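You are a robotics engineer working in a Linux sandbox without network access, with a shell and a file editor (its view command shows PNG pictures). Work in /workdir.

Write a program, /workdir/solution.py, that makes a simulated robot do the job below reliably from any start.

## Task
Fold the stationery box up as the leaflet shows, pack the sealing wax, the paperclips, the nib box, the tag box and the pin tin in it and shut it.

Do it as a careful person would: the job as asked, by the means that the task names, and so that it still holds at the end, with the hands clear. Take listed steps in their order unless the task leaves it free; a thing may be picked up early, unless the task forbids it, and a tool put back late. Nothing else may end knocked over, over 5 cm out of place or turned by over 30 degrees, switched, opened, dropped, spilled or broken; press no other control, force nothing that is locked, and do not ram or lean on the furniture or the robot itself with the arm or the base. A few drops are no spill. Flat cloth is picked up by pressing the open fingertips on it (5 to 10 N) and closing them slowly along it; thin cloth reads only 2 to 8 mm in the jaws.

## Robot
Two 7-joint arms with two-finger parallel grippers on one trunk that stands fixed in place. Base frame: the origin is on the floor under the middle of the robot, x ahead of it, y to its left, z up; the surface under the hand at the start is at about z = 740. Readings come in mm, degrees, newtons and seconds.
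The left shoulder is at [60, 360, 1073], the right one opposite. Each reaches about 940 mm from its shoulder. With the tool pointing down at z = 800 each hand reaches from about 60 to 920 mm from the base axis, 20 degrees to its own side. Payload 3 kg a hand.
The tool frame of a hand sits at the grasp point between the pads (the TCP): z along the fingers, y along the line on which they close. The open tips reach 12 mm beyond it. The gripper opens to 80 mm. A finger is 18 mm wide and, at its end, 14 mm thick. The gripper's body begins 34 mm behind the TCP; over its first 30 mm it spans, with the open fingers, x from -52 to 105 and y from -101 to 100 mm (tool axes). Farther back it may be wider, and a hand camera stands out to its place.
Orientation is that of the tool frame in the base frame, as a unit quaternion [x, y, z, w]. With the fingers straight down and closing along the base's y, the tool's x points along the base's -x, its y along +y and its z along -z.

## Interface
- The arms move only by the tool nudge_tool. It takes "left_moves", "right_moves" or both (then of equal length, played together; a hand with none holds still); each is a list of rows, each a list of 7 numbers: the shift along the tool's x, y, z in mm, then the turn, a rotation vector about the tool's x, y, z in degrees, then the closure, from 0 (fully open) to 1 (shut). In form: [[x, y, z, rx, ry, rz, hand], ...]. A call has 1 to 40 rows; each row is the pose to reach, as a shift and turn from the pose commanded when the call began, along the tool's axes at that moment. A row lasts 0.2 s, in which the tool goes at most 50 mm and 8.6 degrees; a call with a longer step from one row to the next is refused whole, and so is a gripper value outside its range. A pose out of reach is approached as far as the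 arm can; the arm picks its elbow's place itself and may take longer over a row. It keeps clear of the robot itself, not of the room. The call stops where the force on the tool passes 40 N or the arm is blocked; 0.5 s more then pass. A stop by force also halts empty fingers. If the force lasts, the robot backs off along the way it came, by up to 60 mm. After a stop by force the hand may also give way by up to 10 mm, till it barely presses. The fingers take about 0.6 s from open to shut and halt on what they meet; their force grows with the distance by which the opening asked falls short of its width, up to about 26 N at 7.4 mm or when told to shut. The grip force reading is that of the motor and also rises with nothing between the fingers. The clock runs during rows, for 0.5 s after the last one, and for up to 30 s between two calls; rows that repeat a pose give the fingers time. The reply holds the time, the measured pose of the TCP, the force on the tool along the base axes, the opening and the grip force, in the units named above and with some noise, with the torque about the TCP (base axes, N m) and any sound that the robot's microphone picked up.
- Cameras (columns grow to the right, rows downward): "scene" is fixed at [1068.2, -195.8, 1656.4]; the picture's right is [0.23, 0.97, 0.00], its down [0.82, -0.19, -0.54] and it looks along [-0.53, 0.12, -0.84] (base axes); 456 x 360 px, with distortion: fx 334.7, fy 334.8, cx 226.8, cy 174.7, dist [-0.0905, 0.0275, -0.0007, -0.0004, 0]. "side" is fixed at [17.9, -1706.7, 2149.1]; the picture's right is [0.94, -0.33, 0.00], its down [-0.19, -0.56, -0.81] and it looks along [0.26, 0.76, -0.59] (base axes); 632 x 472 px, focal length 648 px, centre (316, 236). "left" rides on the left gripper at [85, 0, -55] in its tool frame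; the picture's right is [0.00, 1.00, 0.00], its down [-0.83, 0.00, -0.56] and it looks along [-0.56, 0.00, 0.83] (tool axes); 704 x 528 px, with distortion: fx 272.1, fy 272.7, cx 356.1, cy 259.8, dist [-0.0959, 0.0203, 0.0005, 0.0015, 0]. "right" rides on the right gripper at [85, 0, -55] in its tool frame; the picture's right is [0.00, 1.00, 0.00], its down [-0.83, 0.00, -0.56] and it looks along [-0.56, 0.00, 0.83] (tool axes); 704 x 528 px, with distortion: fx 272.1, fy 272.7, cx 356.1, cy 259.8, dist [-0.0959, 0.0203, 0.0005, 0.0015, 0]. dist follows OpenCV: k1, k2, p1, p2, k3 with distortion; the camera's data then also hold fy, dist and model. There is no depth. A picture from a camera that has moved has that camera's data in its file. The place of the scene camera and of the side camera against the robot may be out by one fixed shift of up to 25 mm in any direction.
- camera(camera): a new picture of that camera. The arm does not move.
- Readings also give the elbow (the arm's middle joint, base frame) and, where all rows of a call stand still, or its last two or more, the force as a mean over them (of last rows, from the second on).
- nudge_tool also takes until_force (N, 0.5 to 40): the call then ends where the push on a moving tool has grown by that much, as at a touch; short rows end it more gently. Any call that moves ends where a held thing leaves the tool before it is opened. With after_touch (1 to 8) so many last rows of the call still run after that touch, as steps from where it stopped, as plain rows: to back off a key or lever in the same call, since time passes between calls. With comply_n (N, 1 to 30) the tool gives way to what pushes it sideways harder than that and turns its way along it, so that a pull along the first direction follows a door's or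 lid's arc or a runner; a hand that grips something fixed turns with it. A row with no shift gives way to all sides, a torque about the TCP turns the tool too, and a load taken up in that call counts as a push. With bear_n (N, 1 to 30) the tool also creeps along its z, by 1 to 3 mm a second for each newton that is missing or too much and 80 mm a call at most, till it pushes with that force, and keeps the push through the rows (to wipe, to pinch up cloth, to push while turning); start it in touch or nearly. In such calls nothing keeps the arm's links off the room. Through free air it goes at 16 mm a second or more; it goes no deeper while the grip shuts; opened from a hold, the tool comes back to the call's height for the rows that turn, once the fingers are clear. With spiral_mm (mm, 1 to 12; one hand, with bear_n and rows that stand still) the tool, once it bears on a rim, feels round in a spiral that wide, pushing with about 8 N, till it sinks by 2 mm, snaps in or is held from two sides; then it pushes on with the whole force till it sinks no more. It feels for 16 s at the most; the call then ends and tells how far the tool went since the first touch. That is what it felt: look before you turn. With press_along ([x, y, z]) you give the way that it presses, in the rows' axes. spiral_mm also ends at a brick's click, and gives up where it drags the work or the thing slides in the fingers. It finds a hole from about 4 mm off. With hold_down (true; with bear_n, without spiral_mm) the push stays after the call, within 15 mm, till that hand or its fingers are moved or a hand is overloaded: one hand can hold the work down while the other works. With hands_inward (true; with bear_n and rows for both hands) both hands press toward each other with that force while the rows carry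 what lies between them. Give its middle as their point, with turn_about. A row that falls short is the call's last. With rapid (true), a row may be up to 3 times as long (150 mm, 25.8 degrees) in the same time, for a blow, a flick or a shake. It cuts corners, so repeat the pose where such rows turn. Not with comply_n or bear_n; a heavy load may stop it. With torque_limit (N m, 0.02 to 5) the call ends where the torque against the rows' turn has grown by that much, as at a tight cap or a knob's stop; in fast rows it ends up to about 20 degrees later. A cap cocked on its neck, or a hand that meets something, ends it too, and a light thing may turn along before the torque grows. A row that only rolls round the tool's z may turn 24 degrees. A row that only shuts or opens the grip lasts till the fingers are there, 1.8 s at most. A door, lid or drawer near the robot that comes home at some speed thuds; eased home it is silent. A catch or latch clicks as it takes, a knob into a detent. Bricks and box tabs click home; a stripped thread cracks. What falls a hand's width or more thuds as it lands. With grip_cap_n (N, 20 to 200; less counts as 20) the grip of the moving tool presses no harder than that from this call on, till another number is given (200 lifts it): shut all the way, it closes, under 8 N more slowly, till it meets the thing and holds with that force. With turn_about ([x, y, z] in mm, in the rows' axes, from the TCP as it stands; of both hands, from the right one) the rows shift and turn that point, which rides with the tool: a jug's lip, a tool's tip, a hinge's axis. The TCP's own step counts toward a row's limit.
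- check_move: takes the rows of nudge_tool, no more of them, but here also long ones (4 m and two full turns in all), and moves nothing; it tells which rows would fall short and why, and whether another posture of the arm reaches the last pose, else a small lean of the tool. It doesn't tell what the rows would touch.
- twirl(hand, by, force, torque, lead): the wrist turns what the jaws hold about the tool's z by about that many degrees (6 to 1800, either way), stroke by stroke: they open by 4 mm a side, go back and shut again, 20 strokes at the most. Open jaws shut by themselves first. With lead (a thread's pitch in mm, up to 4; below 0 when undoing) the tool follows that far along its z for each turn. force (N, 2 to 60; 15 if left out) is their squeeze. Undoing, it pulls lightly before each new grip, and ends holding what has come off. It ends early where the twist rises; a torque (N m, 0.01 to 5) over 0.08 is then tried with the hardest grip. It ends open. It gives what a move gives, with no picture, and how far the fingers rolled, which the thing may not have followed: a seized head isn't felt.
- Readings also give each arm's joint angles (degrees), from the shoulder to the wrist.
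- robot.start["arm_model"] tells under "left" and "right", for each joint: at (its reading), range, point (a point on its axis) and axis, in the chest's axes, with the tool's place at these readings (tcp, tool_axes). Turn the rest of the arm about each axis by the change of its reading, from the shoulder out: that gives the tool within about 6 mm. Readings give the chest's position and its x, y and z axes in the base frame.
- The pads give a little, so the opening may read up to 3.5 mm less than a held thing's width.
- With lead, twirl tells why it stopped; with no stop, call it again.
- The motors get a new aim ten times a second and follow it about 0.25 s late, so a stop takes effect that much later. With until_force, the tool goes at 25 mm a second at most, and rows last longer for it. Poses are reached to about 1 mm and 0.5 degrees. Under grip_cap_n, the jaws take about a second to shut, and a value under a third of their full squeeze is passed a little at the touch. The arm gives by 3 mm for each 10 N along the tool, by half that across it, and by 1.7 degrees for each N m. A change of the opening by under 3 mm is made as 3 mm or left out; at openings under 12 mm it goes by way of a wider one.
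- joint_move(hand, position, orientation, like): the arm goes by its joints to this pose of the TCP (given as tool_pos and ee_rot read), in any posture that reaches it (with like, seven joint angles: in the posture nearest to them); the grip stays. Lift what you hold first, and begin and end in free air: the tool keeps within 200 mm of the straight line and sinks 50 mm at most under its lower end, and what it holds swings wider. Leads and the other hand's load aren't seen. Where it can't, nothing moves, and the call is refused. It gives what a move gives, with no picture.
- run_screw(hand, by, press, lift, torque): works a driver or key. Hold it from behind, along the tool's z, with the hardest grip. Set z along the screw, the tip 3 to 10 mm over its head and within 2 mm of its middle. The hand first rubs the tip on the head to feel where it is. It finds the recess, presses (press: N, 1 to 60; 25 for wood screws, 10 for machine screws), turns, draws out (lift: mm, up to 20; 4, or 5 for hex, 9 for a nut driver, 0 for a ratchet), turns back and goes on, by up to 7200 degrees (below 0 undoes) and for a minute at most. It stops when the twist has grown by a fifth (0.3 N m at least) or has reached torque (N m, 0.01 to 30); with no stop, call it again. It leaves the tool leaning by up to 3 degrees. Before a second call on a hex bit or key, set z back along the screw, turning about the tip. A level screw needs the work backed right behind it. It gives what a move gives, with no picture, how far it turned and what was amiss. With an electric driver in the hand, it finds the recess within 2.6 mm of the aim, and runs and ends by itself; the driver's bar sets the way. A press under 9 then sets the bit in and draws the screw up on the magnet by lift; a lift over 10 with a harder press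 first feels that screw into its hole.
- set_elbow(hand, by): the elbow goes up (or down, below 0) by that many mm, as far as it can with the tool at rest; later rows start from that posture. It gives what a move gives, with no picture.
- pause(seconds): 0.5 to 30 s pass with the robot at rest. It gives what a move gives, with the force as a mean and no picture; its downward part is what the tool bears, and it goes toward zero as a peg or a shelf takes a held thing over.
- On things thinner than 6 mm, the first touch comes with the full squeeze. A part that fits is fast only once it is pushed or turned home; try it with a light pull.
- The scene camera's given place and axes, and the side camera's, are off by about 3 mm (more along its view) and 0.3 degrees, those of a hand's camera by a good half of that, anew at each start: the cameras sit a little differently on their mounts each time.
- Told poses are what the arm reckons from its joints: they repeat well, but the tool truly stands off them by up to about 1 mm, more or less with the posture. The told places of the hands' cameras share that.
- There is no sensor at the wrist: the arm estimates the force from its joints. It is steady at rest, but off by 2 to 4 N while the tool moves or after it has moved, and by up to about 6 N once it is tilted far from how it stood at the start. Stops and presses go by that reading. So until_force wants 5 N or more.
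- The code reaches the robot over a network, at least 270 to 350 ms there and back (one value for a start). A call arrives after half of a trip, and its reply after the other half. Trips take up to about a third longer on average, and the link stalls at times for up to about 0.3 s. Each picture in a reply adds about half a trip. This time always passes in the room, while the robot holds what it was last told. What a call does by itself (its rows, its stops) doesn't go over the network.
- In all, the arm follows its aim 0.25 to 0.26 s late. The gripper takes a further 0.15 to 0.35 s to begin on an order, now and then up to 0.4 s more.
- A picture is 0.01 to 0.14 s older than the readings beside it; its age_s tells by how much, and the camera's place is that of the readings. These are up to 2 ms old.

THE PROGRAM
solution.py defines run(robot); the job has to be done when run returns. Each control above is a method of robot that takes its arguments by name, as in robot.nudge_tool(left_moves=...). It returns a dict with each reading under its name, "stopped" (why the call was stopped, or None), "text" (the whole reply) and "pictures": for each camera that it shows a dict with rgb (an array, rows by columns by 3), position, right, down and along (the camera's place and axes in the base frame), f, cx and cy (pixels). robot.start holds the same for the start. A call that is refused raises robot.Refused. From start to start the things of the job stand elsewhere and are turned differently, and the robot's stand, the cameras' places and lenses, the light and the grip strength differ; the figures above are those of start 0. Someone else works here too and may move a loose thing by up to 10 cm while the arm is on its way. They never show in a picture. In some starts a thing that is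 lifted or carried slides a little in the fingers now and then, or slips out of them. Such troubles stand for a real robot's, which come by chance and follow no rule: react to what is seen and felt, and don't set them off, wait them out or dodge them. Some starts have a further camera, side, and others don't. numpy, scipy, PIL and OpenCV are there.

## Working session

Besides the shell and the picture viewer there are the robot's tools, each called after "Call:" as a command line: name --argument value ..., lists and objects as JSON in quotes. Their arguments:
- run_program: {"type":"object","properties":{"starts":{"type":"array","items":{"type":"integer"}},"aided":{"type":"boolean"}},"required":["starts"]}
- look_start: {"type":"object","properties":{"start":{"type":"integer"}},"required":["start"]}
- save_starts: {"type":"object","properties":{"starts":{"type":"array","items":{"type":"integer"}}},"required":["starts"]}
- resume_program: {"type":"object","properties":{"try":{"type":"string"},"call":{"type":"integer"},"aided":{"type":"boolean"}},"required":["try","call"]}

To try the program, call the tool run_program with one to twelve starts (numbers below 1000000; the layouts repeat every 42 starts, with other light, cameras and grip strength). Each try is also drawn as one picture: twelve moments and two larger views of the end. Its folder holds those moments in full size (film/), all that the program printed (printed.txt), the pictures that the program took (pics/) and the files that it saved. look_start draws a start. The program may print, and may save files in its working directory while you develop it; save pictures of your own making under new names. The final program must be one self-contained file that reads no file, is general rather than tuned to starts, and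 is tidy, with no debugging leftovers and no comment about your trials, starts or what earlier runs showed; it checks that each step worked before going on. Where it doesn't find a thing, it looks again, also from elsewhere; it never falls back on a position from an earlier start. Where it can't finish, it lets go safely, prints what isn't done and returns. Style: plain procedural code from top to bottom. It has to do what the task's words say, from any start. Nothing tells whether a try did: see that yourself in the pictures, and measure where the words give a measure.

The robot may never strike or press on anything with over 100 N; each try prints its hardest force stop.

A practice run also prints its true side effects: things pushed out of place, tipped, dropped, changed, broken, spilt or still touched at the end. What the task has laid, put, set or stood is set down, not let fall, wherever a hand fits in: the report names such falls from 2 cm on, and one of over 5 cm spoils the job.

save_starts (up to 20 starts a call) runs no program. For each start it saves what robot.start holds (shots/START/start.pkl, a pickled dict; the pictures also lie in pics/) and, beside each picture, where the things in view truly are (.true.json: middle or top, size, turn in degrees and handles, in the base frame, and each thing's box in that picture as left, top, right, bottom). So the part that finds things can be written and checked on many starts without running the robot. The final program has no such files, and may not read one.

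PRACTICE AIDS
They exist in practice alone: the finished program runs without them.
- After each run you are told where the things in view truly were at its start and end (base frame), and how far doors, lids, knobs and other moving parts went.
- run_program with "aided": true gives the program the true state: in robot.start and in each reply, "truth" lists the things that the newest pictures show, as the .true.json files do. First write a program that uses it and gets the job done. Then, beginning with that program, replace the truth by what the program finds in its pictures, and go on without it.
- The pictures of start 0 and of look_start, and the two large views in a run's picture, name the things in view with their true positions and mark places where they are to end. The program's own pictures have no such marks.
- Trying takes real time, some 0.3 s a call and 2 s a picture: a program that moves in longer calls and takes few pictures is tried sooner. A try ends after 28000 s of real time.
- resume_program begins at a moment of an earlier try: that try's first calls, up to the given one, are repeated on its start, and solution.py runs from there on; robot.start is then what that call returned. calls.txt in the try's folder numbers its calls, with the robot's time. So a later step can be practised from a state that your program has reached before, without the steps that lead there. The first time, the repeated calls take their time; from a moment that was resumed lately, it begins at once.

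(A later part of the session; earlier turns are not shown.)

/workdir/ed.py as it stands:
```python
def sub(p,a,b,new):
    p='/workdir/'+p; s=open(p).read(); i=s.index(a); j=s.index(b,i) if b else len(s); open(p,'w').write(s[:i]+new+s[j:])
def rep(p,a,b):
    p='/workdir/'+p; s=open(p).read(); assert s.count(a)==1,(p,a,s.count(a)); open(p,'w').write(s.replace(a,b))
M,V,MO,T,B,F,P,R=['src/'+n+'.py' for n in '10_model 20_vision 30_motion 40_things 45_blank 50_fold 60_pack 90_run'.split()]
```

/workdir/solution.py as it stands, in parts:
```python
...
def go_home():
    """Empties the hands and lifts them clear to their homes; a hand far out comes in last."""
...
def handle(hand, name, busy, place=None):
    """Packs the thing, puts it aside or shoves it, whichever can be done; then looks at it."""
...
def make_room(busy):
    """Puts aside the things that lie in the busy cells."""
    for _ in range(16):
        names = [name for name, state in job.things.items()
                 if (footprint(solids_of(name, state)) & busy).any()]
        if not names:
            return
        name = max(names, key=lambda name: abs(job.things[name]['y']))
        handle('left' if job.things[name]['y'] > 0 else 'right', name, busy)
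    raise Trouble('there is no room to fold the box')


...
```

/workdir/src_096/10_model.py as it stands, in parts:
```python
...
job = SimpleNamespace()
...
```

```bash
cd /workdir; cat src/50_fold.py; cat m_drop.py
```

```text
# ----------------------------------------------------------------- folding

SETTING_TIME = 5.5
EDGE_HEIGHTS = 0.2, 0.8, -0.2, 1.4, 0.5
HEEL, TOE = vec(-9, 0, 12), vec(9, 0, 12)

# A finger's way behind the rising lid: back wall's angle, lid's angle, distance along the lid.
LID_WAY = ((11, 1, 144), (20, 2, 142), (30, 8, 139), (45, 12, 135), (60, 15, 130), (75, 20, 130),
           (88, 24, 135))


def on_arc(hinge, out, axes, radius, angle):
    """The pose with the leading corner of the fingertips on an arc about a hinge.

    Near the table's edge the arc starts higher, so that the corner does not catch on that.
    """
    cos, sin = cos_sin(angle)
    to_edge = at_points(job.to_edge, in_base(job.box, [hinge + radius * out]))[0]
    height = job.edge_height + np.interp(abs(to_edge), (20, 30), (0.9, 0))
    point = hinge + radius * (cos * out + sin * UP) + height * max(cos, 0) * UP
    return touching(point, axes, part=corner(axes, -out - UP))


def reach_edge(hand, hinge, out, axes, length):
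    pose = on_arc(hinge, out, axes, length + 6, 0)
    move(hand, raised(pose, 8), step=20, rest=1)
    sync(hand)
    move(hand, pose, step=3, rest=1)


def lift_edge(hand, hinge, out, axes, length, angle):
    """Pushes a fingertip's corner into the edge of a flat panel and lifts the panel by it.

    The blank gives more to a push across it than to one along it.
    """
    depth = 8 + 2 * abs(out[0])
    reach_edge(hand, hinge, out, axes, length)
    move(hand, on_arc(hinge - depth * out, out, axes, length, 0), step=3, rest=1)
    move(hand, *(on_arc(hinge - np.interp(a, (34, 60), (depth, 4.5)) * out, out, axes, length, a)
                 for a in np.linspace(0, angle, angle // 5 + 2)), step=6, rest=1)
    move(hand, on_arc(hinge, out, axes, length + 12, angle), step=10)


def fold_up(panel, hand, hinge, out, axes, length, angle, stance):
    """Bends a flat panel up and over to the angle while the other hand holds the card down."""
    holder = other(hand)
    hover({holder: standing(*stance), hand: on_arc(hinge, out, axes, length + 6, 0)})
    press(holder, standing(*stance), 25)
    lift_edge(hand, hinge, out, axes, length, 34)
    look({panel: max(job.box.get(panel, 0), 10)})
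    reach_edge(hand, hinge, out, axes, length)
    arc = [on_arc(hinge, out, axes, length - np.interp(a, (60, 110), (6, 8)), a)
           for a in np.linspace(2, angle, angle // 6 + 1)]
    move(hand, arc[0], step=3)
    move(hand, *arc[1:], step=7)
    wait(SETTING_TIME)
    move(hand, *(on_arc(hinge, out, axes, length - 8, a) for a in (130, 110, 90)),
         on_arc(hinge, out, axes, length + 12, 35), step=14)


def fold_side(out):
    if out @ near_side() > 0:
        lean, stance = 22, (-25 * out + 70 * EY, attitude(-out), 80)
    else:
        lean, stance = 15, (-45 * out + 45 * EY, attitude(EY, EY, 20), 80)
    fold_up(panel_name('side', out), hand_at(-EY), SIDE_X * out - 66 * EY, out,
            attitude(near_side(), -EY, lean), SIDE_LENGTH, 158, stance)
    job.box.update({panel_name(kind, out): -19 for kind in ('front ear', 'back ear')})


def fold_wing(out):
    if out @ near_side() > 0:
        lean, stance = 22, (-20 * out + 116 * EY, attitude(-out), 80)
    else:
        lean, stance = 15, (-50 * out + 155 * EY, attitude(-EY, -EY, 20), 80)
    fold_up(panel_name('wing', out), hand_at(EY), WING_X * out + 254 * EY, out,
            attitude(near_side(), EY, lean), WING_LENGTH, 158, stance)


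def fold_flap():
    """Leaves the flap short of square, so that it will press on the front wall and hold the lid."""
    fold_up('flap', hand_at(EY), FLAP_Y * EY, EY, attitude(EY, near_side(), 15), FLAP_LENGTH, 134,
            (155 * EY, attitude(-EY, -EY, 12), 80))


def on_ear(out, end, angle):
    """The pose that pushes on the outer face of an ear standing at that angle."""
    axes = attitude(near_side(), unit(3 * out + 10 * end), 21)
    up, inward = (turn(np.cross(UP, out), 5) @ way for way in (UP, -out))
    cos, sin = cos_sin(angle)
    radius = np.interp(angle, (0, 89, 90, 140), (48, 44, 26, 30))
    point = (SIDE_X * out + EAR_Y * end + CARD / 2 * UP + 16 * up
             + radius * (sin * inward + cos * end) + CARD / 2 * (sin * end - cos * inward))
    return touching(point, axes, part=corner(axes, UP - end + (-out if angle < 90 else out)))


def fold_ears(kind, end):
    hand, holder = hand_at(end), hand_at(-end)
    stance = -155 * end, attitude(-end, -end, 15), 72
    hover({holder: standing(*stance), hand: on_ear(near_side(), end, -40)})
    press(holder, standing(*stance), 16)
    for out in (near_side(), -near_side()):
        path = [on_ear(out, end, angle) for angle in range(-40, 151, 10)]
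        move(hand, above(path[0], 85), path[0])
        move(hand, *path, step=10)
        wait(SETTING_TIME)
        move(hand, *path[-2:8:-2], raised(path[8], 55), step=14)


def on_inner_wall(front, bend, radius):
    """A point on the outer face of the inner wall, which is bent that far from the front wall."""
    def way(angle):
        return turn(-EX, angle) @ -EY

    return (-WALL_Y * EY + CARD / 2 * UP + WALL_LENGTH * way(front)
            + ROLL_WIDTH * way(front + min(88, bend - 12))
            + radius * way(front + bend) + CARD / 2 * way(front + bend - 90))


def square_sides(hand):
    """Pushes both sides upright again, so that the front wall can roll over their ears."""
    axes = attitude(-EY, -EY, 15)
    for out in (-near_side(), near_side()):
        outside, upright = (touching(x * out + vec(0, -62, 36), axes,
                                     part=corner(axes, -out) * vec(0, 1, 1)) for x in (118, 98))
        move(hand, above(outside, 95), outside)
        move(hand, upright, step=3, rest=3)
        move(hand, outside, above(outside, 95), step=14)


def raise_front_wall():
    """Lifts the inner wall's edge, then pushes the front wall up and the inner wall over the ears."""
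    hand, holder = hand_at(-EY), hand_at(EY)
    stance = 50 * EY, attitude(EY, EY, 12), 80
    edge = -131 * EY, -EY, attitude(-EY, near_side(), 16), 52.5
    hover({holder: standing(*stance), hand: on_arc(*edge, 0)})
    press(holder, standing(*stance), 23)
    square_sides(hand)
    move(hand, above(on_arc(*edge, 0), 80))
    lift_edge(hand, *edge, 60)
    look({'roll': 18})
    leaning = attitude(-EY, -EY, 22)
    move(hand, touching(vec(0, -192, 50), leaning, part=HEEL),
         touching(vec(0, -188, 12), leaning, part=HEEL))
    move(hand, *(touching(on_inner_wall(front, bend, radius), attitude(-EY, -EY, lean),
                          part=HEEL if bend < 100 else TOE)
                 for front, bend, radius, lean in (
                     (0, 25, 34, 22), (5, 42, 31, 22), (20, 48, 31, 22), (45, 48, 31, 22),
                     (70, 50, 32, 22), (82, 55, 33, 22), (84, 70, 36, 22), (84, 85, 40, 20),
                     (84, 96, 44, 15), (84, 110, 27, 10), (84, 125, 27, 10), (84, 140, 27, 10))),
         step=4)
    wait(2)
    axes = attitude(-EY, -EY, 10)
    move(hand, *(touching(on_inner_wall(80, bend, 30), axes, part=TOE) for bend in (130, 100, 60)),
         touching(vec(0, -70, 110), axes), step=10)


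def pushing_inner_wall(front, bend, radius, width):
    """The pose with the inner finger on the inner wall and the other outside the front wall."""
    axes = attitude(near_side())
    inner_finger = vec(0, axes[1, 1] * (width / 2 + 14 * (bend <= 92)), 12)
    return touching(on_inner_wall(front, bend, radius), axes, width, inner_finger)


def pushing_front_wall(y, z, lean, width):
    """The pose with the outer finger's pad at that place and the other over the inner wall."""
    axes = attitude(near_side(), -EY, lean)
    return touching(vec(0, y, z), axes, width, vec(0, -np.sign(axes[1, 1]) * width / 2, 12))


def way_astride():
    """The way that brings the fingers astride the front wall, with the inner wall rolled down.

    An inner wall that has been rolled before is too limp to take the front wall up with it.
    """
    if job.rolled:
        return [pushing_front_wall(*place) for place in (
            (-125, 28, 28, 80), (-106, 33, 28, 80), (-96, 39, 28, 80), (-86, 42, 28, 80),
            (-86, 42, 28, 46), (-86, 42, 0, 41), (-86, 31, 0, 38))]
    return [pushing_inner_wall(*place) for place in (
        (52, 60, 43, 60), (55, 85, 43, 60), (70, 88, 43, 60), (88, 92, 44, 60), (88, 110, 33, 55),
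        (88, 130, 35, 45))]


def lock_inner_wall():
    """Straddles the front wall, squeezes the inner wall down and rocks it till its tabs click."""
    hand, holder = hand_at(-EY), hand_at(EY)
    stance = 105 * EY, attitude(EY, EY, 15), 30
    start, *way = way_astride()
    hover({holder: standing(*stance), hand: above(start, 125)})
    press(holder, standing(*stance), 12)
    move(hand, start, step=15)
    try:
        for pose in (*way, pushing_inner_wall(88, 150, 38, 32)):
            squeeze(hand, pose, step=5, rest=1)
        job.rolled = True
        squeeze(hand, pushing_front_wall(-83, 16, 0, 22), step=3)
        squeeze(hand, pushing_front_wall(-75, 16, 0, 0), step=2, rest=8)
        for leans in ((10, -4), (12, -5), (14, -6), (16, -6), (16, -6)):
            for lean in leans:
                squeeze(hand, pushing_front_wall(-76, 16, lean, 0), step=1, rest=3)
            if job.clicks >= 2:
                return
        raise Trouble('the tabs did not click')
    finally:
        set_width(hand, 28 if job.clicks else 80)
        if not job.clicks:
            move(hand, pushing_front_wall(-108, max(in_box(job.aim[hand].position)[2], 30), 0, 80),
                 step=5)


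def on_lid(back, lid, radius, inside=-CARD / 2):
    """A point that far along the lid and that far inside it, with its hinges at these angles."""
    return (WALL_Y * EY + CARD / 2 * UP + turn(EX, back) @ (WALL_LENGTH * EY)
            + turn(EX, back + lid) @ vec(0, radius, inside))


def behind_lid(back, lid, radius):
    return touching(on_lid(back, lid, radius), attitude(EY, EY, 22), part=HEEL)


def on_side_wall():
    return touching(SIDE_X * near_side() + vec(0, -46, 33), attitude(-EY, -EY, 30), 24)


def pinch(hand, pose):
    move(hand, raised(pose, 35), step=30)
    move(hand, pose, step=8)
    if not 1.5 < set_width(hand, 0) < 6:
        raise Trouble('the fingers missed the card')


def lift_lid(hand):
    """Lifts the lid off the table by a wing, so that a finger can get behind it."""
    def on_wing(back, lid, lean, inside=24, width=0):
        return touching(WING_X * near_side() + on_lid(back, lid, 110, inside),
                        attitude(EY, EY, lean), width, vec(0, 0, 2))

    move(hand, above(on_wing(0, 0, 12, width=32), 100))
    pinch(hand, on_wing(0, 0, 12, width=32))
    move(hand, on_wing(5, 8, 5), on_wing(15, 15, -3), on_wing(28, 18, -10), on_wing(40, 18, -15),
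         step=8)
    wait(4)
    move(hand, on_wing(24, 10, -8), step=8)
    set_width(hand, 32)
    move(hand, on_wing(24, 10, -8, 70, 32), above(on_wing(24, 10, -8, 70, 32), 190),
         above(behind_lid(6, 0, 168), 190))


def raise_back_wall():
    hand, holder = hand_at(EY), hand_at(-EY)
    hover({holder: on_side_wall(), hand: above(behind_lid(6, 0, 168), over_the_box())})
    pinch(holder, on_side_wall())
    if job.box.get('back', 0) < 12:
        lift_lid(hand)
    move(hand, behind_lid(6, 0, 168))
    move(hand, *(behind_lid(*place) for place in LID_WAY), step=8, rest=3)
    move(hand, *(behind_lid(*place) for place in LID_WAY[:0:-1]), step=14)
    set_width(holder, 24)


def fold(action, angles, *arguments):
    """Repeats a folding step till it runs to its end and the cameras find its panels at the angles.

    Each time the fingertip meets the card's edge at another height. Card cannot stay much beyond
    these angles, though a panel that is seen edge on may look so.
    """
    for height in EDGE_HEIGHTS:
        job.edge_height = height
        make_room(room_for_folding(job.box))
        smooth = attempt(action, *arguments)
        look_from_home(angles)
        job.box.update({panel: min(job.box[panel], angle + 4) for panel, angle in angles.items()})
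        wrong = [panel for panel, angle in angles.items() if job.box[panel] < angle - 12]
        if smooth and not wrong:
            return
    if wrong:
        raise Trouble(f"the {wrong[0].rstrip('+-')} panel does not stay folded")


def fold_box():
    far_then_near = -near_side(), near_side()
    for out in far_then_near:
        fold(fold_side, {panel_name('side', out): 88}, out)
    for kind, end in (('front ear', -EY), ('back ear', EY)):
        fold(fold_ears, {kind + '+': 88, kind + '-': 88}, kind, end)
    fold(raise_front_wall, {'front': 51, 'roll': 55, 'inner': 17})
    fold(lock_inner_wall, {'front': 90, 'roll': 80, 'inner': 99})
    if not job.clicks:
        raise Trouble('the tabs do not click home')
    for out in far_then_near:
        fold(fold_wing, {panel_name('wing', out): 91}, out)
    fold(fold_flap, {'flap': 78})
    fold(raise_back_wall, {'back': 42, 'lid': 6})

import random
D.drop=None; D.dropped=set()
@wrap('poses_along')
def _(g,hand,path,step):
    p=g(hand,path,step)
    if D.drop and step==36 and hand==D.drop[0]:
        near=[k for k,q in enumerate(p) if abs(in_box(q.position)[0])<130 and -120<in_box(q.position)[1]<250]
        k=max(near[int(D.drop[1]*len(near))]-2,0); w=measured(hand).width+10
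        print('   ~ DROP at',in_box(p[min(k+2,len(p)-1)].position))
        p=p[:k]+[q._replace(width=w) for q in p[k:]+p[-1:]*3]+p[-1:]*8
    return p
@wrap('pack')
def _(g,hand,name,*a):
    D.drop=None
    if name not in D.dropped:
        D.dropped.add(name); r=random.Random(int(job.box['x']*1000)+len(D.dropped))
        if r.random()<.8: D.drop=hand,r.random()*.95
    try: return g(hand,name,*a)
    finally: D.drop=None
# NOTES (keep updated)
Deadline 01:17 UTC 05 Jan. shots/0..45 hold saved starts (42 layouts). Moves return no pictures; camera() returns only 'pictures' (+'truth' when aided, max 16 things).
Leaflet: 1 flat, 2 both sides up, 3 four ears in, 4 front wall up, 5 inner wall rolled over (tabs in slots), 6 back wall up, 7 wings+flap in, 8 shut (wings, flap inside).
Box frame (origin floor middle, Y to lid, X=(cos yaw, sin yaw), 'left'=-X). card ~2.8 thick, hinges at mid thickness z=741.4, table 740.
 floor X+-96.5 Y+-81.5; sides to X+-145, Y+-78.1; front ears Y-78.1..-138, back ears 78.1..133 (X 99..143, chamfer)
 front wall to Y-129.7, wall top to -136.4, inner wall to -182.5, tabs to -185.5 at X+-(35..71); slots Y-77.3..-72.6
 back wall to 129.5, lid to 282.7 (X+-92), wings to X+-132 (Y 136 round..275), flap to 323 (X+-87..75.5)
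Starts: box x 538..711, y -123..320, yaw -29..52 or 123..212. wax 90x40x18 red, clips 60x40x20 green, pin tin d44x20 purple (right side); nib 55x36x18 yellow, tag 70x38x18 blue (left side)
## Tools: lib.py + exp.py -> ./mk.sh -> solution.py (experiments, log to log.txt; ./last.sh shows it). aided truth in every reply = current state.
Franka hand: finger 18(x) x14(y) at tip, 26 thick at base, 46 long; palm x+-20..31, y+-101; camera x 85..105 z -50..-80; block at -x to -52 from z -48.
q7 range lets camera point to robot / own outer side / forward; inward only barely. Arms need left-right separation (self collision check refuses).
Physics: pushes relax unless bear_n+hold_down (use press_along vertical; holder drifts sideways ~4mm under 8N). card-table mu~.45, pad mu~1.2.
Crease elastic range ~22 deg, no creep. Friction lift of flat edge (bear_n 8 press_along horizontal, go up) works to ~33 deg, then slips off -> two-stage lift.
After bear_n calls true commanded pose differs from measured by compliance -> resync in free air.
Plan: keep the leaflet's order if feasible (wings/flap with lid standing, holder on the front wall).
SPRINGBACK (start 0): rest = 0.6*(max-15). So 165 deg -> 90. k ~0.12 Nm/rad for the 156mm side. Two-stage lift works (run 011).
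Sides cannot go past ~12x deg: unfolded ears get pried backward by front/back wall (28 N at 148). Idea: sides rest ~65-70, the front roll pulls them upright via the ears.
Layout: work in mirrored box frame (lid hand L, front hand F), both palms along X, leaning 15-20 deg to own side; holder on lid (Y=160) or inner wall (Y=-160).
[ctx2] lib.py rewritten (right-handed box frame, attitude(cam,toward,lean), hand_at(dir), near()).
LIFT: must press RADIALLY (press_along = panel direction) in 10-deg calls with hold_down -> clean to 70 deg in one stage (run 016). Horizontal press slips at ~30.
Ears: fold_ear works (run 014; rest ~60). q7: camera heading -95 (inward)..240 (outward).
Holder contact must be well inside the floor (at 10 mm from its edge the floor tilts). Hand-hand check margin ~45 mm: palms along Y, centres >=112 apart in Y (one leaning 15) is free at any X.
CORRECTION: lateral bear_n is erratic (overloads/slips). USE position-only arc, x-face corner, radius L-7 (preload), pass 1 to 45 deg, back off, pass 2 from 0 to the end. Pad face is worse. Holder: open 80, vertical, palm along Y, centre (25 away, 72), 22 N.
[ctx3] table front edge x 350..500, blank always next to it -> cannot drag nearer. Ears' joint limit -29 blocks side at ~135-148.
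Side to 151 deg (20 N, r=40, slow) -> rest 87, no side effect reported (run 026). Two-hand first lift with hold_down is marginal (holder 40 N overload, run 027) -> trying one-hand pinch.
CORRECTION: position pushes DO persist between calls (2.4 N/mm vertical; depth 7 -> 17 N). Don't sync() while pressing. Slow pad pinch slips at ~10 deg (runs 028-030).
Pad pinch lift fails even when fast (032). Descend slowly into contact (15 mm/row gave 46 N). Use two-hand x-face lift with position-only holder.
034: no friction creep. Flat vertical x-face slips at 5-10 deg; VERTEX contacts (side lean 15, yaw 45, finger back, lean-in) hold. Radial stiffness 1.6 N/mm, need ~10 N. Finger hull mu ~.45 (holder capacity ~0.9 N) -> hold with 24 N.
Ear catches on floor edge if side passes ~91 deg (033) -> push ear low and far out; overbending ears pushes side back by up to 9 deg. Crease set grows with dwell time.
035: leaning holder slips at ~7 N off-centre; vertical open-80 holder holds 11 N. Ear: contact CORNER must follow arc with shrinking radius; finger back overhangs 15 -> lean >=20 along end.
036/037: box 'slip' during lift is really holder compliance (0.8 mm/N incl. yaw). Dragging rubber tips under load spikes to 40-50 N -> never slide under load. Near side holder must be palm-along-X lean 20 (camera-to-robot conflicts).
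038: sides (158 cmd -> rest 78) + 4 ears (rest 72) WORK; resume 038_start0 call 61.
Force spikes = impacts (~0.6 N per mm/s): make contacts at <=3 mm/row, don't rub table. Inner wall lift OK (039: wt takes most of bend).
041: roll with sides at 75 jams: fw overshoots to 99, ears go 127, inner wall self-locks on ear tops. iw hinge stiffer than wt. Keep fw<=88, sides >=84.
[ctx4] dwell>=5s gives rest=0.6*max.
```

```bash
cd /workdir; cp -r src src_099; python3 - <<'E'
from ed import *
rep(T,"""        handle('left' if job.things[name]['y'] > 0 else 'right', name, busy)
""","""        handle('left' if job.things[name]['y'] > 0 else 'right', name, busy)
        go_home()
""")
E
./build.py final; wc solution.py; cat src/10_model.py
```

```text
 1578  8528 67659 solution.py
"""Folds the stationery box, packs the five things in it and shuts it.

The hand cameras find the table, the blank and the things. Things that lie in
the way are put aside and the blank is slid square in front of the robot. One
hand then holds the card while the other folds it. Card springs back, so each
crease is bent further than it is to stand. After every step both cameras
measure the box again, and a step that did not take is repeated.

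Box frame: the origin is on the table under the middle of the box's floor, y
runs toward the lid and z up. Lengths are in mm, angles in degrees.
"""
from collections import namedtuple
from contextlib import suppress
from functools import partial
from itertools import product
from types import SimpleNamespace

import cv2
import numpy as np
from scipy import ndimage
from scipy.spatial import ConvexHull
from scipy.spatial.transform import Rotation

EX, EY, UP = np.eye(3)
SIDE_OF = {'left': 1, 'right': -1}
TABLE = 740.0
CARD = 2.8

# Hinge lines and panel lengths of the flat blank.
SIDE_X, SIDE_LENGTH = 96.5, 48.5
EAR_Y = 78.1
WALL_Y, WALL_LENGTH = 81.5, 48.1
ROLL_WIDTH = 6.7
LID_LENGTH = 153.2
WING_X, WING_LENGTH = 92.0, 40.0
FLAP_Y, FLAP_LENGTH = 282.7, 40.3

# name: parent, a point of the hinge, the way out from the hinge, outline.
# Names that end in + or - are the mirrored panels at positive and negative x.
PANELS = {
    'floor': (None, (0, 0), (0, 1), [(96.5, -81.5), (96.5, 81.5)]),
    'front': ('floor', (0, -81.5), (0, -1), [(97, -81.5), (97, -129.7)]),
    'roll': ('front', (0, -129.7), (0, -1), [(95, -129.7), (95, -136.4)]),
    'inner': ('roll', (0, -136.4), (0, -1), [(94, -136.4), (91, -182.5)]),
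    'back': ('floor', (0, 81.5), (0, 1), [(97, 81.5), (97, 129.5)]),
    'lid': ('back', (0, 129.5), (0, 1), [(92, 129.5), (92, 282.7)]),
    'flap': ('lid', (0, 282.7), (0, 1), [(87, 282.7), (75.5, 323)]),
    'side+': ('floor', (96.5, 0), (1, 0),
              [(96.5, -78.1), (145, -78.1), (145, 78.1), (96.5, 78.1)]),
    'front ear+': ('side+', (0, -78.1), (0, -1),
                   [(99, -78.1), (143, -78.1), (143, -119), (133, -138), (100, -138)]),
    'back ear+': ('side+', (0, 78.1), (0, 1),
                  [(99, 78.1), (143, 78.1), (143, 115), (133, 134), (100, 134)]),
    'tab+': ('inner', (0, -182.5), (0, -1),
             [(35, -182.5), (71, -182.5), (70, -185.5), (36, -185.5)]),
    'wing+': ('lid', (92, 0), (1, 0),
              [(92, 136), (101, 139), (110, 146), (120, 158), (132, 180), (132, 261), (92, 276)]),
}

# name: length, width, height.
THINGS = {
    'sealing wax': (90, 40, 18),
    'paperclips': (60, 40, 20),
    'nib box': (55, 36, 18),
    'tag box': (70, 38, 18),
    'pin tin': (44, 44, 20),
}

# The hand in its own axes: a finger's corners from its pad, and the spans of palm and camera.
FINGER = ((9, 0, 12), (9, 14, 12), (10.5, 23, -17), (10.5, 26, -36), (10.5, 0, -36))
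BLOCKS = (((-21, 21), (-101, 101), (-36, -60)), ((-52, 105), (-30, 30), (-49, -80)))

Pose = namedtuple('Pose', 'position axes width')
Grip = namedtuple('Grip', 'score room size pose')

job = SimpleNamespace()


class Trouble(Exception):
    """A step did not go as it should."""


class Slip(Trouble):
    """A move ended because the fingers lost their hold."""


# ---------------------------------------------------------------- geometry

def vec(*values):
    return np.array(values, float)


def unit(v):
    return v / np.linalg.norm(v)


def cos_sin(angle):
    return np.cos(np.radians(angle)), np.sin(np.radians(angle))


def turn(axis, angle):
    return cv2.Rodrigues(np.radians(angle) * np.array(axis, float))[0]


def panel_name(kind, out):
    return kind + ('+' if out[0] > 0 else '-')


def all_panels():
    """The panels of the whole blank: name, parent, hinge point, hinge axis, corners."""
    panels = []
    for name, (parent, hinge, out, outline) in PANELS.items():
        paired = name.endswith('+')
        if not paired:
            outline = outline + [(-x, y) for x, y in outline]
        for sign, mark in ((1, '+'), (-1, '-'))[:1 + paired]:
            corners = np.array([(sign * x, y, z) for x, y in outline for z in (0, CARD)])
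            panels.append((name.replace('+', mark), parent and parent.replace('+', mark),
                           vec(sign * hinge[0], hinge[1], CARD / 2),
                           np.cross(vec(sign * out[0], out[1], 0), UP), corners))
    return panels


BLANK = all_panels()


def frame_of(state):
    """The origin and axes of the box, or the middle and axes of a thing."""
    axes = turn(UP, state['yaw']) @ turn(EY, state.get('pitch', 0)) @ turn(EX, state.get('bank', 0))
    return vec(state['x'], state['y'], TABLE + state.get('z', 0)), axes


def in_base(state, points):
    origin, axes = frame_of(state)
    return origin + np.array(points) @ axes.T


def in_box(points):
    origin, axes = frame_of(job.box)
    return (points - origin) @ axes


def solids_of(name, state):
    """The corners, in the base frame, of the convex solids that make up the box or a thing."""
    if name in THINGS:
        if name == 'pin tin':
            outline = [cos_sin(angle) for angle in range(0, 360, 15)]
        else:
            outline = [(1, 1), (1, -1), (-1, -1), (-1, 1)]
        return [in_base(state, [vec(x, y, z) * THINGS[name] / 2 for x, y in outline for z in (-1, 1)])]
    frames, solids = {None: frame_of(state)}, []
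    for panel, parent, hinge, axis, corners in BLANK:
        origin, axes = frames[parent]
        folded = axes @ turn(axis, state.get(panel, 0))
        frames[panel] = origin + (axes - folded) @ hinge, folded
        solids.append(frames[panel][0] + corners @ folded.T)
    return solids


def hand_solids(pose):
    """The corners of the two fingers, the palm and the camera."""
    fingers = [[(front * x, side * (pose.width / 2 + y), z) for x, y, z in FINGER for front in (-1, 1)]
               for side in (-1, 1)]
    blocks = [list(product(*spans)) for spans in BLOCKS]
    return [pose.position + np.array(solid) @ pose.axes.T for solid in fingers + blocks]


def room_between(solids, obstacles):
    """How far the solids keep at least from the obstacles' hulls; below 0 if they overlap."""
    def beyond(one, another):
        planes = another.equations
        return (one.points @ planes[:, :3].T + planes[:, 3]).min(axis=0).max()

    return min(max(beyond(hull, obstacle), beyond(obstacle, hull))
               for hull in map(ConvexHull, solids) for obstacle in obstacles)
```

```bash
cd /workdir; cat src/20_vision.py
```

```text
# ------------------------------------------------------------------ vision

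NEAREST = 10
BOX_STEPS = {'x': 8, 'y': 8, 'yaw': 3}
FLAT_STEPS = {'x': 6, 'y': 6, 'yaw': 14}
TUMBLED_STEPS = {**FLAT_STEPS, 'z': 6, 'pitch': 14, 'bank': 14}
FINE_SCALES = 1, 0.5, 0.25, 0.1
CELL = 5
GRID = np.stack(np.meshgrid(np.arange(250., 1100, CELL), np.arange(-750., 950, CELL), TABLE,
                            indexing='ij'), -1)[:, :, 0]


def table_tint(tint):
    """The commonest colour among the teal pixels."""
    teal = tint[(tint[:, 0] < -0.1) & (tint[:, 1] > tint[:, 0] + 0.03)]
    if len(teal) < 1000:
        raise Trouble('the table is not in view')
    middle = np.median(teal, 0)
    for _ in range(5):
        middle = np.median(teal[np.linalg.norm(teal - middle, axis=1) < 0.15], 0)
    return middle


def make_view(hand, picture, pose):
    """A hand camera's picture without distortion, sorted by colour relative to the table's."""
    lens = np.array([[picture['f'], 0, picture['cx']],
                     [0, picture.get('fy', picture['f']), picture['cy']], [0, 0, 1]])
    rgb = cv2.undistort(np.asarray(picture['rgb'], np.float32), lens,
                        np.array(picture.get('dist', np.zeros(5)), float))
    view = SimpleNamespace(hand=hand, lens=lens, shape=rgb.shape[:2], position=vec(*picture['position']),
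                           axes=np.array([picture[key] for key in ('right', 'down', 'along')], float))
    view.clear = cv2.dilate(silhouette(view, hand_solids(pose)[:3]), None, iterations=7) == 0

    logs = np.log(cv2.GaussianBlur(rgb, (0, 0), 1) + 4)
    tint = logs[..., [0, 2]] - logs[..., [1]]
    if hand not in job.table_tint:
        job.table_tint[hand] = table_tint(tint[view.clear])
    red, blue = np.moveaxis(tint - job.table_tint[hand], -1, 0)
    colours = {
        'table': np.hypot(red, blue) < 0.15,
        'box': (abs(red - 0.68) < 0.23) & (blue + 0.53 * red < 0.13) & (blue + 2 * red > 0.62),
        'sealing wax': (red > 0.85) & (abs(blue + 0.07 * red) < 0.14),
        'paperclips': (red < 0.25) & (blue < -0.17),
        'nib box': (red > 0.3) & (blue < -0.6) & (blue + 2 * red < 0.55),
        'tag box': (red < 0.25) & (blue > 0.3),
        'pin tin': (red > 0.45) & (blue > 0.25),
    }
    colours['bare'] = (~np.any(list(colours.values()), axis=0) & (np.hypot(red, blue) > 0.26)
                       & ~ndimage.binary_dilation(colours['table'] | colours['box']))
    view.colours = {name: mask & view.clear for name, mask in colours.items()}
    balanced = (rgb + 4) / np.exp(np.insert(job.table_tint[hand], 1, 0))
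    view.contrast = cv2.GaussianBlur(balanced, (0, 0), 0.7).std(axis=2)
    return view


def take_view(hand):
    return make_view(hand, job.robot.camera(camera=hand)['pictures'][hand], measured(hand))


def in_camera(view, points, state=None):
    """Base-frame points in a camera's axes. Keys (hand, 0..5) hold the error of its mount."""
    mount = [(state or {}).get((view.hand, k), job.mount.get((view.hand, k), 0.)) for k in range(6)]
    return ((points - view.position) @ view.axes.T - mount[:3]) @ turn(mount[3:], 0.1)


def pixels_of(view, seen):
    return seen[..., :2] / np.maximum(seen[..., 2:], NEAREST) * np.diag(view.lens)[:2] + view.lens[:2, 2]


def sample(image, pixels, order=0):
    return ndimage.map_coordinates(image, [pixels[..., 1], pixels[..., 0]], order=order)


def fill(shape, outlines):
    mask = np.zeros(shape, np.uint8)
    for outline in outlines:
        cv2.fillConvexPoly(mask, cv2.convexHull(np.int32(np.round(outline * 16))), 1, shift=4)
    return mask


def parts_in_front(view, solids, state=None):
    """The solids' corners in the camera's axes, and for each solid the weights on them
    that give the corners of its part in front of the camera."""
    seen = in_camera(view, np.vstack(solids), state)
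    depth, single, parts = seen[:, 2] - NEAREST, np.eye(len(seen)), []
    for own in np.split(np.arange(len(seen)), np.cumsum([len(solid) for solid in solids])[:-1]):
        front, behind = own[depth[own] > 0], own[depth[own] <= 0]
        cuts = [(depth[a] * single[b] - depth[b] * single[a]) / (depth[a] - depth[b])
                for a in front for b in behind]
        if len(front):
            parts.append(np.vstack([single[front], *cuts]))
    return seen, parts


def silhouette(view, solids, state=None):
    seen, parts = parts_in_front(view, solids, state) if solids else (None, [])
    return fill(view.shape, [pixels_of(view, part @ seen) for part in parts])


def box_evidence(view):
    """1 where the picture surely shows card, -1 where it surely shows the table."""
    card, table = (cv2.erode(np.float32(view.colours[name]), None) for name in ('box', 'table'))
    return card - table


def others_than(name):
    return [solids_of(neighbour, state)[0] for neighbour, state in job.things.items()
            if neighbour != name]


def obstacles_to(name):
    """The other things, the panels that stand up and the leaflet's stand."""
    return [ConvexHull(solid) for solid in others_than(name) + solids_of('box', job.box)
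            if solid[:, 2].max() > TABLE + 9] + job.stands


def thing_evidence(view, name, point):
    """How much each pixel speaks for a thing near the point; nothing where the box hides it."""
    screens = [solid for solid in solids_of('box', job.box)
               if np.prod((np.array([view.position, point]) - solid[0]) @ (solid[1] - solid[0])) < 0]
    bare = view.colours['bare']
    return np.float32(np.select(*zip(
        (silhouette(view, screens) > 0, 0),
        (view.colours[name], 1),
        (bare & (silhouette(view, others_than(name)) > 0), 0.1),
        (bare, 0.7),
        (view.colours['box'] | view.colours['table'], -1),
        (np.any(list(view.colours.values()), axis=0), -0.3))))


def overlap(views, evidence, name, state):
    solids = solids_of(name, state)
    masks = [silhouette(view, solids) for view in views]
    return sum(cv2.mean(image, mask)[0] * cv2.countNonZero(mask)
               for image, mask in zip(evidence, masks))


def climb(score, guesses, steps, scales=(1, 0.5, 0.25)):
    """The state with the highest score that steps from any of the guesses lead to."""
    summits = []
    for state in guesses:
        best = score(state)
        for scale in scales:
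            for _ in range(25):
                before = best
                for key, step in steps.items():
                    for change in (scale * step, -scale * step):
                        trial = {**state, key: state[key] + change}
                        value = score(trial)
                        if value > best + 2:
                            best, state = value, trial
                if best == before:
                    break
        summits.append(state)
    return max(summits, key=score)


def edge_matches(view, state, reach):
    """Points of the box's silhouette, each with the way to the nearest edge in the picture.

    Returns their weights on the panels' corners, their normals and the ways in pixels.
    """
    solids = solids_of('box', state)
    seen, parts = parts_in_front(view, solids, state)
    weights, normals = [np.zeros((0, len(seen)))], [np.zeros((0, 2))]
    for part in parts:
        outline, depths = pixels_of(view, part @ seen), part @ seen[:, 2]
        hull = cv2.convexHull(np.float32(outline), returnPoints=False).ravel()
        for a, b in zip(hull, np.roll(hull, -1)):
            along = outline[b] - outline[a]
            shares = np.linspace(0, 1, int(np.linalg.norm(along) / 3) + 2)[1:-1, None]
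            shares = shares[sample(view.clear.view(np.uint8), outline[a] + shares * along) > 0]
            rows = (1 - shares) / depths[a] * part[a] + shares / depths[b] * part[b]
            weights.append(rows / rows.sum(axis=1, keepdims=True))
            normals.append(np.tile(unit(vec(along[1], -along[0]) + 1e-9), (len(rows), 1)))
    weights, normals = np.vstack(weights), np.vstack(normals)
    points = pixels_of(view, weights @ seen)
    offsets = np.arange(-reach - 4, reach + 4.1, 0.5)
    lines = points[:, None] + offsets[:, None] * normals[:, None]
    card, table = (sample(view.colours[name].view(np.uint8), lines) for name in ('box', 'table'))
    fall = np.maximum(-np.gradient(sample(view.contrast, lines, 1), axis=1), 0)
    strength = fall * np.roll(card, 5, 1) * np.roll(table, -7, 1) * (abs(offsets) <= reach)
    peak = offsets[np.argmax(strength / (reach + abs(offsets)), axis=1)]
    window = fall ** 2 * (abs(offsets - peak[:, None]) <= 1.5) + 1e-9
    ways = window @ offsets / window.sum(axis=1)
    covered = sample(silhouette(view, solids, state), points + 3 * normals)
    keep = (strength.max(axis=1) > 0.2) & (covered == 0)
    return weights[keep], normals[keep], ways[keep]


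def along_normals(views, matches, state):
    corners = np.vstack(solids_of('box', state))
    return np.concatenate([
        (pixels_of(view, weights @ in_camera(view, corners, state)) * normals).sum(axis=1)
        for view, (weights, normals, _) in zip(views, matches)])


def fit_edges(views, state, spreads):
    """Fits the keys of spreads to the box's edges in the views; also tells how many points agree."""
    start, stiffness = state, 1 / np.array(list(spreads.values()), float) ** 2
    for reach in (8, 5, 3, 3):
        matches = [edge_matches(view, state, reach) for view in views]
        ways = np.concatenate([match[2] for match in matches])
        here = along_normals(views, matches, state)
        slopes = np.column_stack([
            10 * (along_normals(views, matches, {**state, key: state[key] + 0.1}) - here)
            for key in spreads])
        gone = np.array([state[key] - start[key] for key in spreads])
        change = np.zeros(len(spreads))
        for _ in range(5):
            trusted = slopes.T / (1 + ((ways - slopes @ change) * 4 / reach) ** 2)
            change = np.linalg.solve(trusted @ slopes + np.diag(stiffness),
                                     trusted @ ways - stiffness * gone)
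        state = {**state, **{key: state[key] + step for key, step in zip(spreads, change)}}
    return state, int((abs(ways - slopes @ change) < 1.5).sum())


def from_above(views, colour=None, height=0):
    """The cells of GRID at which some view shows the colour, or anything, at that height."""
    return np.any([sample(view.colours.get(colour, view.clear).view(np.uint8),
                          pixels_of(view, in_camera(view, GRID + height * UP)))
                   for view in views], axis=0)


def footprint(solids):
    cells = [((solid - GRID[0, 0]) / CELL)[:, 1::-1] for solid in solids]
    return fill(GRID.shape[:2], cells) > 0


def distance_to(cells):
    return CELL * ndimage.distance_transform_edt(~cells) if cells.any() else np.full(cells.shape, 1e3)


def at_points(chart, points):
    """The values that a chart over GRID has under the points."""
    cells = (points - GRID[0, 0])[:, :2].T / CELL
    return ndimage.map_coordinates(chart, cells, order=1, mode='nearest')


def patches(cells):
    """The connected parts of the cells, largest first."""
    labels, _ = ndimage.label(cells)
    return [labels == k + 1 for k in np.argsort(-np.bincount(labels.ravel())[1:])[:6]]


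def find_blank(views):
    """Finds the flat blank, and on its outline how the cameras sit on their mounts."""
    card = patches(ndimage.binary_opening(from_above(views, 'box'), iterations=4))
    if not card or card[0].sum() * CELL ** 2 < 60000:
        raise Trouble('the blank is not in view')
    points = GRID[card[0]]
    long_axis = np.linalg.eigh(np.cov(points.T))[1][:, -1]
    guesses = []
    for to_lid in (long_axis, -long_axis):
        x, y, _ = points.mean(axis=0) - 60 * to_lid
        guesses.append({'x': x, 'y': y, 'yaw': np.degrees(np.arctan2(-to_lid[0], to_lid[1]))})
    covering = partial(overlap, views, [box_evidence(view) for view in views], 'box')
    mount = {(hand, k): 0. for hand in SIDE_OF for k in range(6)}
    state, agreeing = fit_edges(views, {**climb(covering, guesses, BOX_STEPS), **mount},
                                {**dict.fromkeys(BOX_STEPS, 20), **dict.fromkeys(mount, 0.5)})
    if agreeing < 500:
        raise Trouble('the outline of the blank is unclear')
    job.mount = {key: state.pop(key) for key in mount}
    job.box = state


def wedge_on(base):
    """The hull of a stand on these points whose board leans away from the robot."""
    heights = np.minimum(2 * (base[:, 0] - base[:, 0].min()) + 10, 330)
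    points = np.vstack([base, base + np.outer(heights, UP)])
    return ConvexHull(points[ConvexHull(points).vertices])


def find_table(views):
    """Charts how far each cell is from the table's edge and from what stands on the table."""
    bare, blank = from_above(views, 'table'), distance_to(footprint(solids_of('box', job.box))) < 12
    flat = patches(ndimage.binary_opening(bare | blank, iterations=2))[0]
    top = footprint([GRID[ndimage.binary_opening(flat & bare)]])
    covered = top & from_above(views) & ~flat
    job.to_edge = distance_to(~top) - distance_to(top)
    job.to_obstacle = distance_to(ndimage.binary_propagation(
        distance_to(~covered) > 55, mask=ndimage.binary_opening(covered, iterations=4)))
    job.stands = [wedge_on(GRID[patch]) for patch in patches(job.to_obstacle <= 15)]


def fit_thing(views, name, guesses, tumbled=False):
    """The state, near one of the guesses, in which the views show the thing; else None.

    If it may have tumbled, it is also tried on top of another thing, on its edge and aslant.
    """
    def propped(trial):
        sunk = solids_of(name, guesses[0])[0][:, 2].min() - solids_of(name, trial)[0][:, 2].min()
        return {**trial, 'z': trial['z'] + max(sunk, 0)}

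    def covering(trial):
        return overlap(views, evidence, name, propped(trial))

    evidence = [thing_evidence(view, name, frame_of(guesses[0])[0]) for view in views]
    state = climb(covering, guesses, FLAT_STEPS, FINE_SCALES)
    if tumbled:
        stacked = {**state, 'z': state['z'] + 19}
        on_edge = [{**state, 'bank': 90, 'yaw': yaw} for yaw in (0, 60, 120)]
        aslant = [{**stacked, 'pitch': pitch, 'bank': bank}
                  for pitch in (-45, 0, 45) for bank in (-60, 0, 60)]
        for rivals, steps in (([stacked, *on_edge], FLAT_STEPS), (aslant, TUMBLED_STEPS)):
            rival = propped(climb(covering, rivals, steps, FINE_SCALES))
            crowded = room_between(solids_of(name, state), obstacles_to(name)) < -4
            state = rival if crowded or covering(rival) > 1.07 * covering(state) else state
    least = 0.5 if name == 'pin tin' else 0.9
    coloured = overlap(views, [np.float32(image > least) for image in evidence], name, state)
    visible = overlap(views, [np.float32(image != 0) for image in evidence], name, state)
    return state if coloured > 0.15 * visible + 10 else None


def find_thing(views, name, tumbled):
    """Where the thing lies, or None. A tin that has turned over shows only bare metal."""
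    length, width, tall = THINGS[name]
    cells, free = length * width / CELL ** 2, (job.to_edge > 0) & (job.to_obstacle > 0)
    coloured = ndimage.binary_closing(from_above(views, name, tall) & free, iterations=2)
    spots = [patch for patch in patches(coloured)[:3] if patch.sum() > 0.12 * cells]
    if name == 'pin tin' and name in job.things:
        bare = ndimage.binary_opening(from_above(views, 'bare', tall), np.ones((5, 5)))
        enclosed = bare & ~ndimage.binary_propagation(~free, mask=bare)
        spots += [patch for patch in patches(enclosed) if patch.sum() < 2.5 * cells]
    for patch in spots:
        x, y, _ = GRID[patch].mean(axis=0)
        z = tall / 2 + CARD * (footprint(solids_of('box', job.box))[patch].mean() > 0.5)
        state = fit_thing(views, name, [{'x': x, 'y': y, 'z': z, 'yaw': yaw} for yaw in (0, 60, 120)],
                          tumbled)
        if state:
            return state
    return None


def find_things(views, names, tumbled=False):
    """Notes where those of the things lie that the views show; returns the others."""
    found = {name: find_thing(views, name, tumbled) for name in names}
    job.things.update({name: state for name, state in found.items() if state})
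    return [name for name in names if not found[name]]


def measure_box(views, expected=None):
    """Fits the box's place, and the angles of the back wall and of the panels that have moved.

    A panel keeps its expected angle unless the silhouette speaks against that.
    """
    evidence = [box_evidence(view) for view in views]
    expected = expected or ({'back': job.box['back']} if 'back' in job.box else {})

    def score(state):
        surprise = sum(abs(state[panel] - angle) for panel, angle in expected.items())
        return overlap(views, evidence, 'box', state) - 3 * surprise

    guesses = [{**job.box, **{panel: part * angle for panel, angle in expected.items()}}
               for part in ((1, 0.6, 0.1) if expected else (1,))]
    panels = dict.fromkeys(expected, 12)
    spreads = {**dict.fromkeys(guesses[0], 1), **dict.fromkeys(BOX_STEPS, 5)}
    state, agreeing = max((fit_edges(views, climb(score, guesses, steps), spreads)
                           for steps in (panels, {**BOX_STEPS, **panels})), key=lambda fit: fit[1])
    if agreeing < 60:
        raise Trouble('the outline of the box is unclear')
    job.box = {**job.box, **{key: state[key] for key in (*BOX_STEPS, *panels)}}


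def look(expected=None):
    """Measures the box with both cameras and returns their views."""
    views = [take_view(hand) for hand in SIDE_OF]
    measure_box(views, expected)
    return views
```

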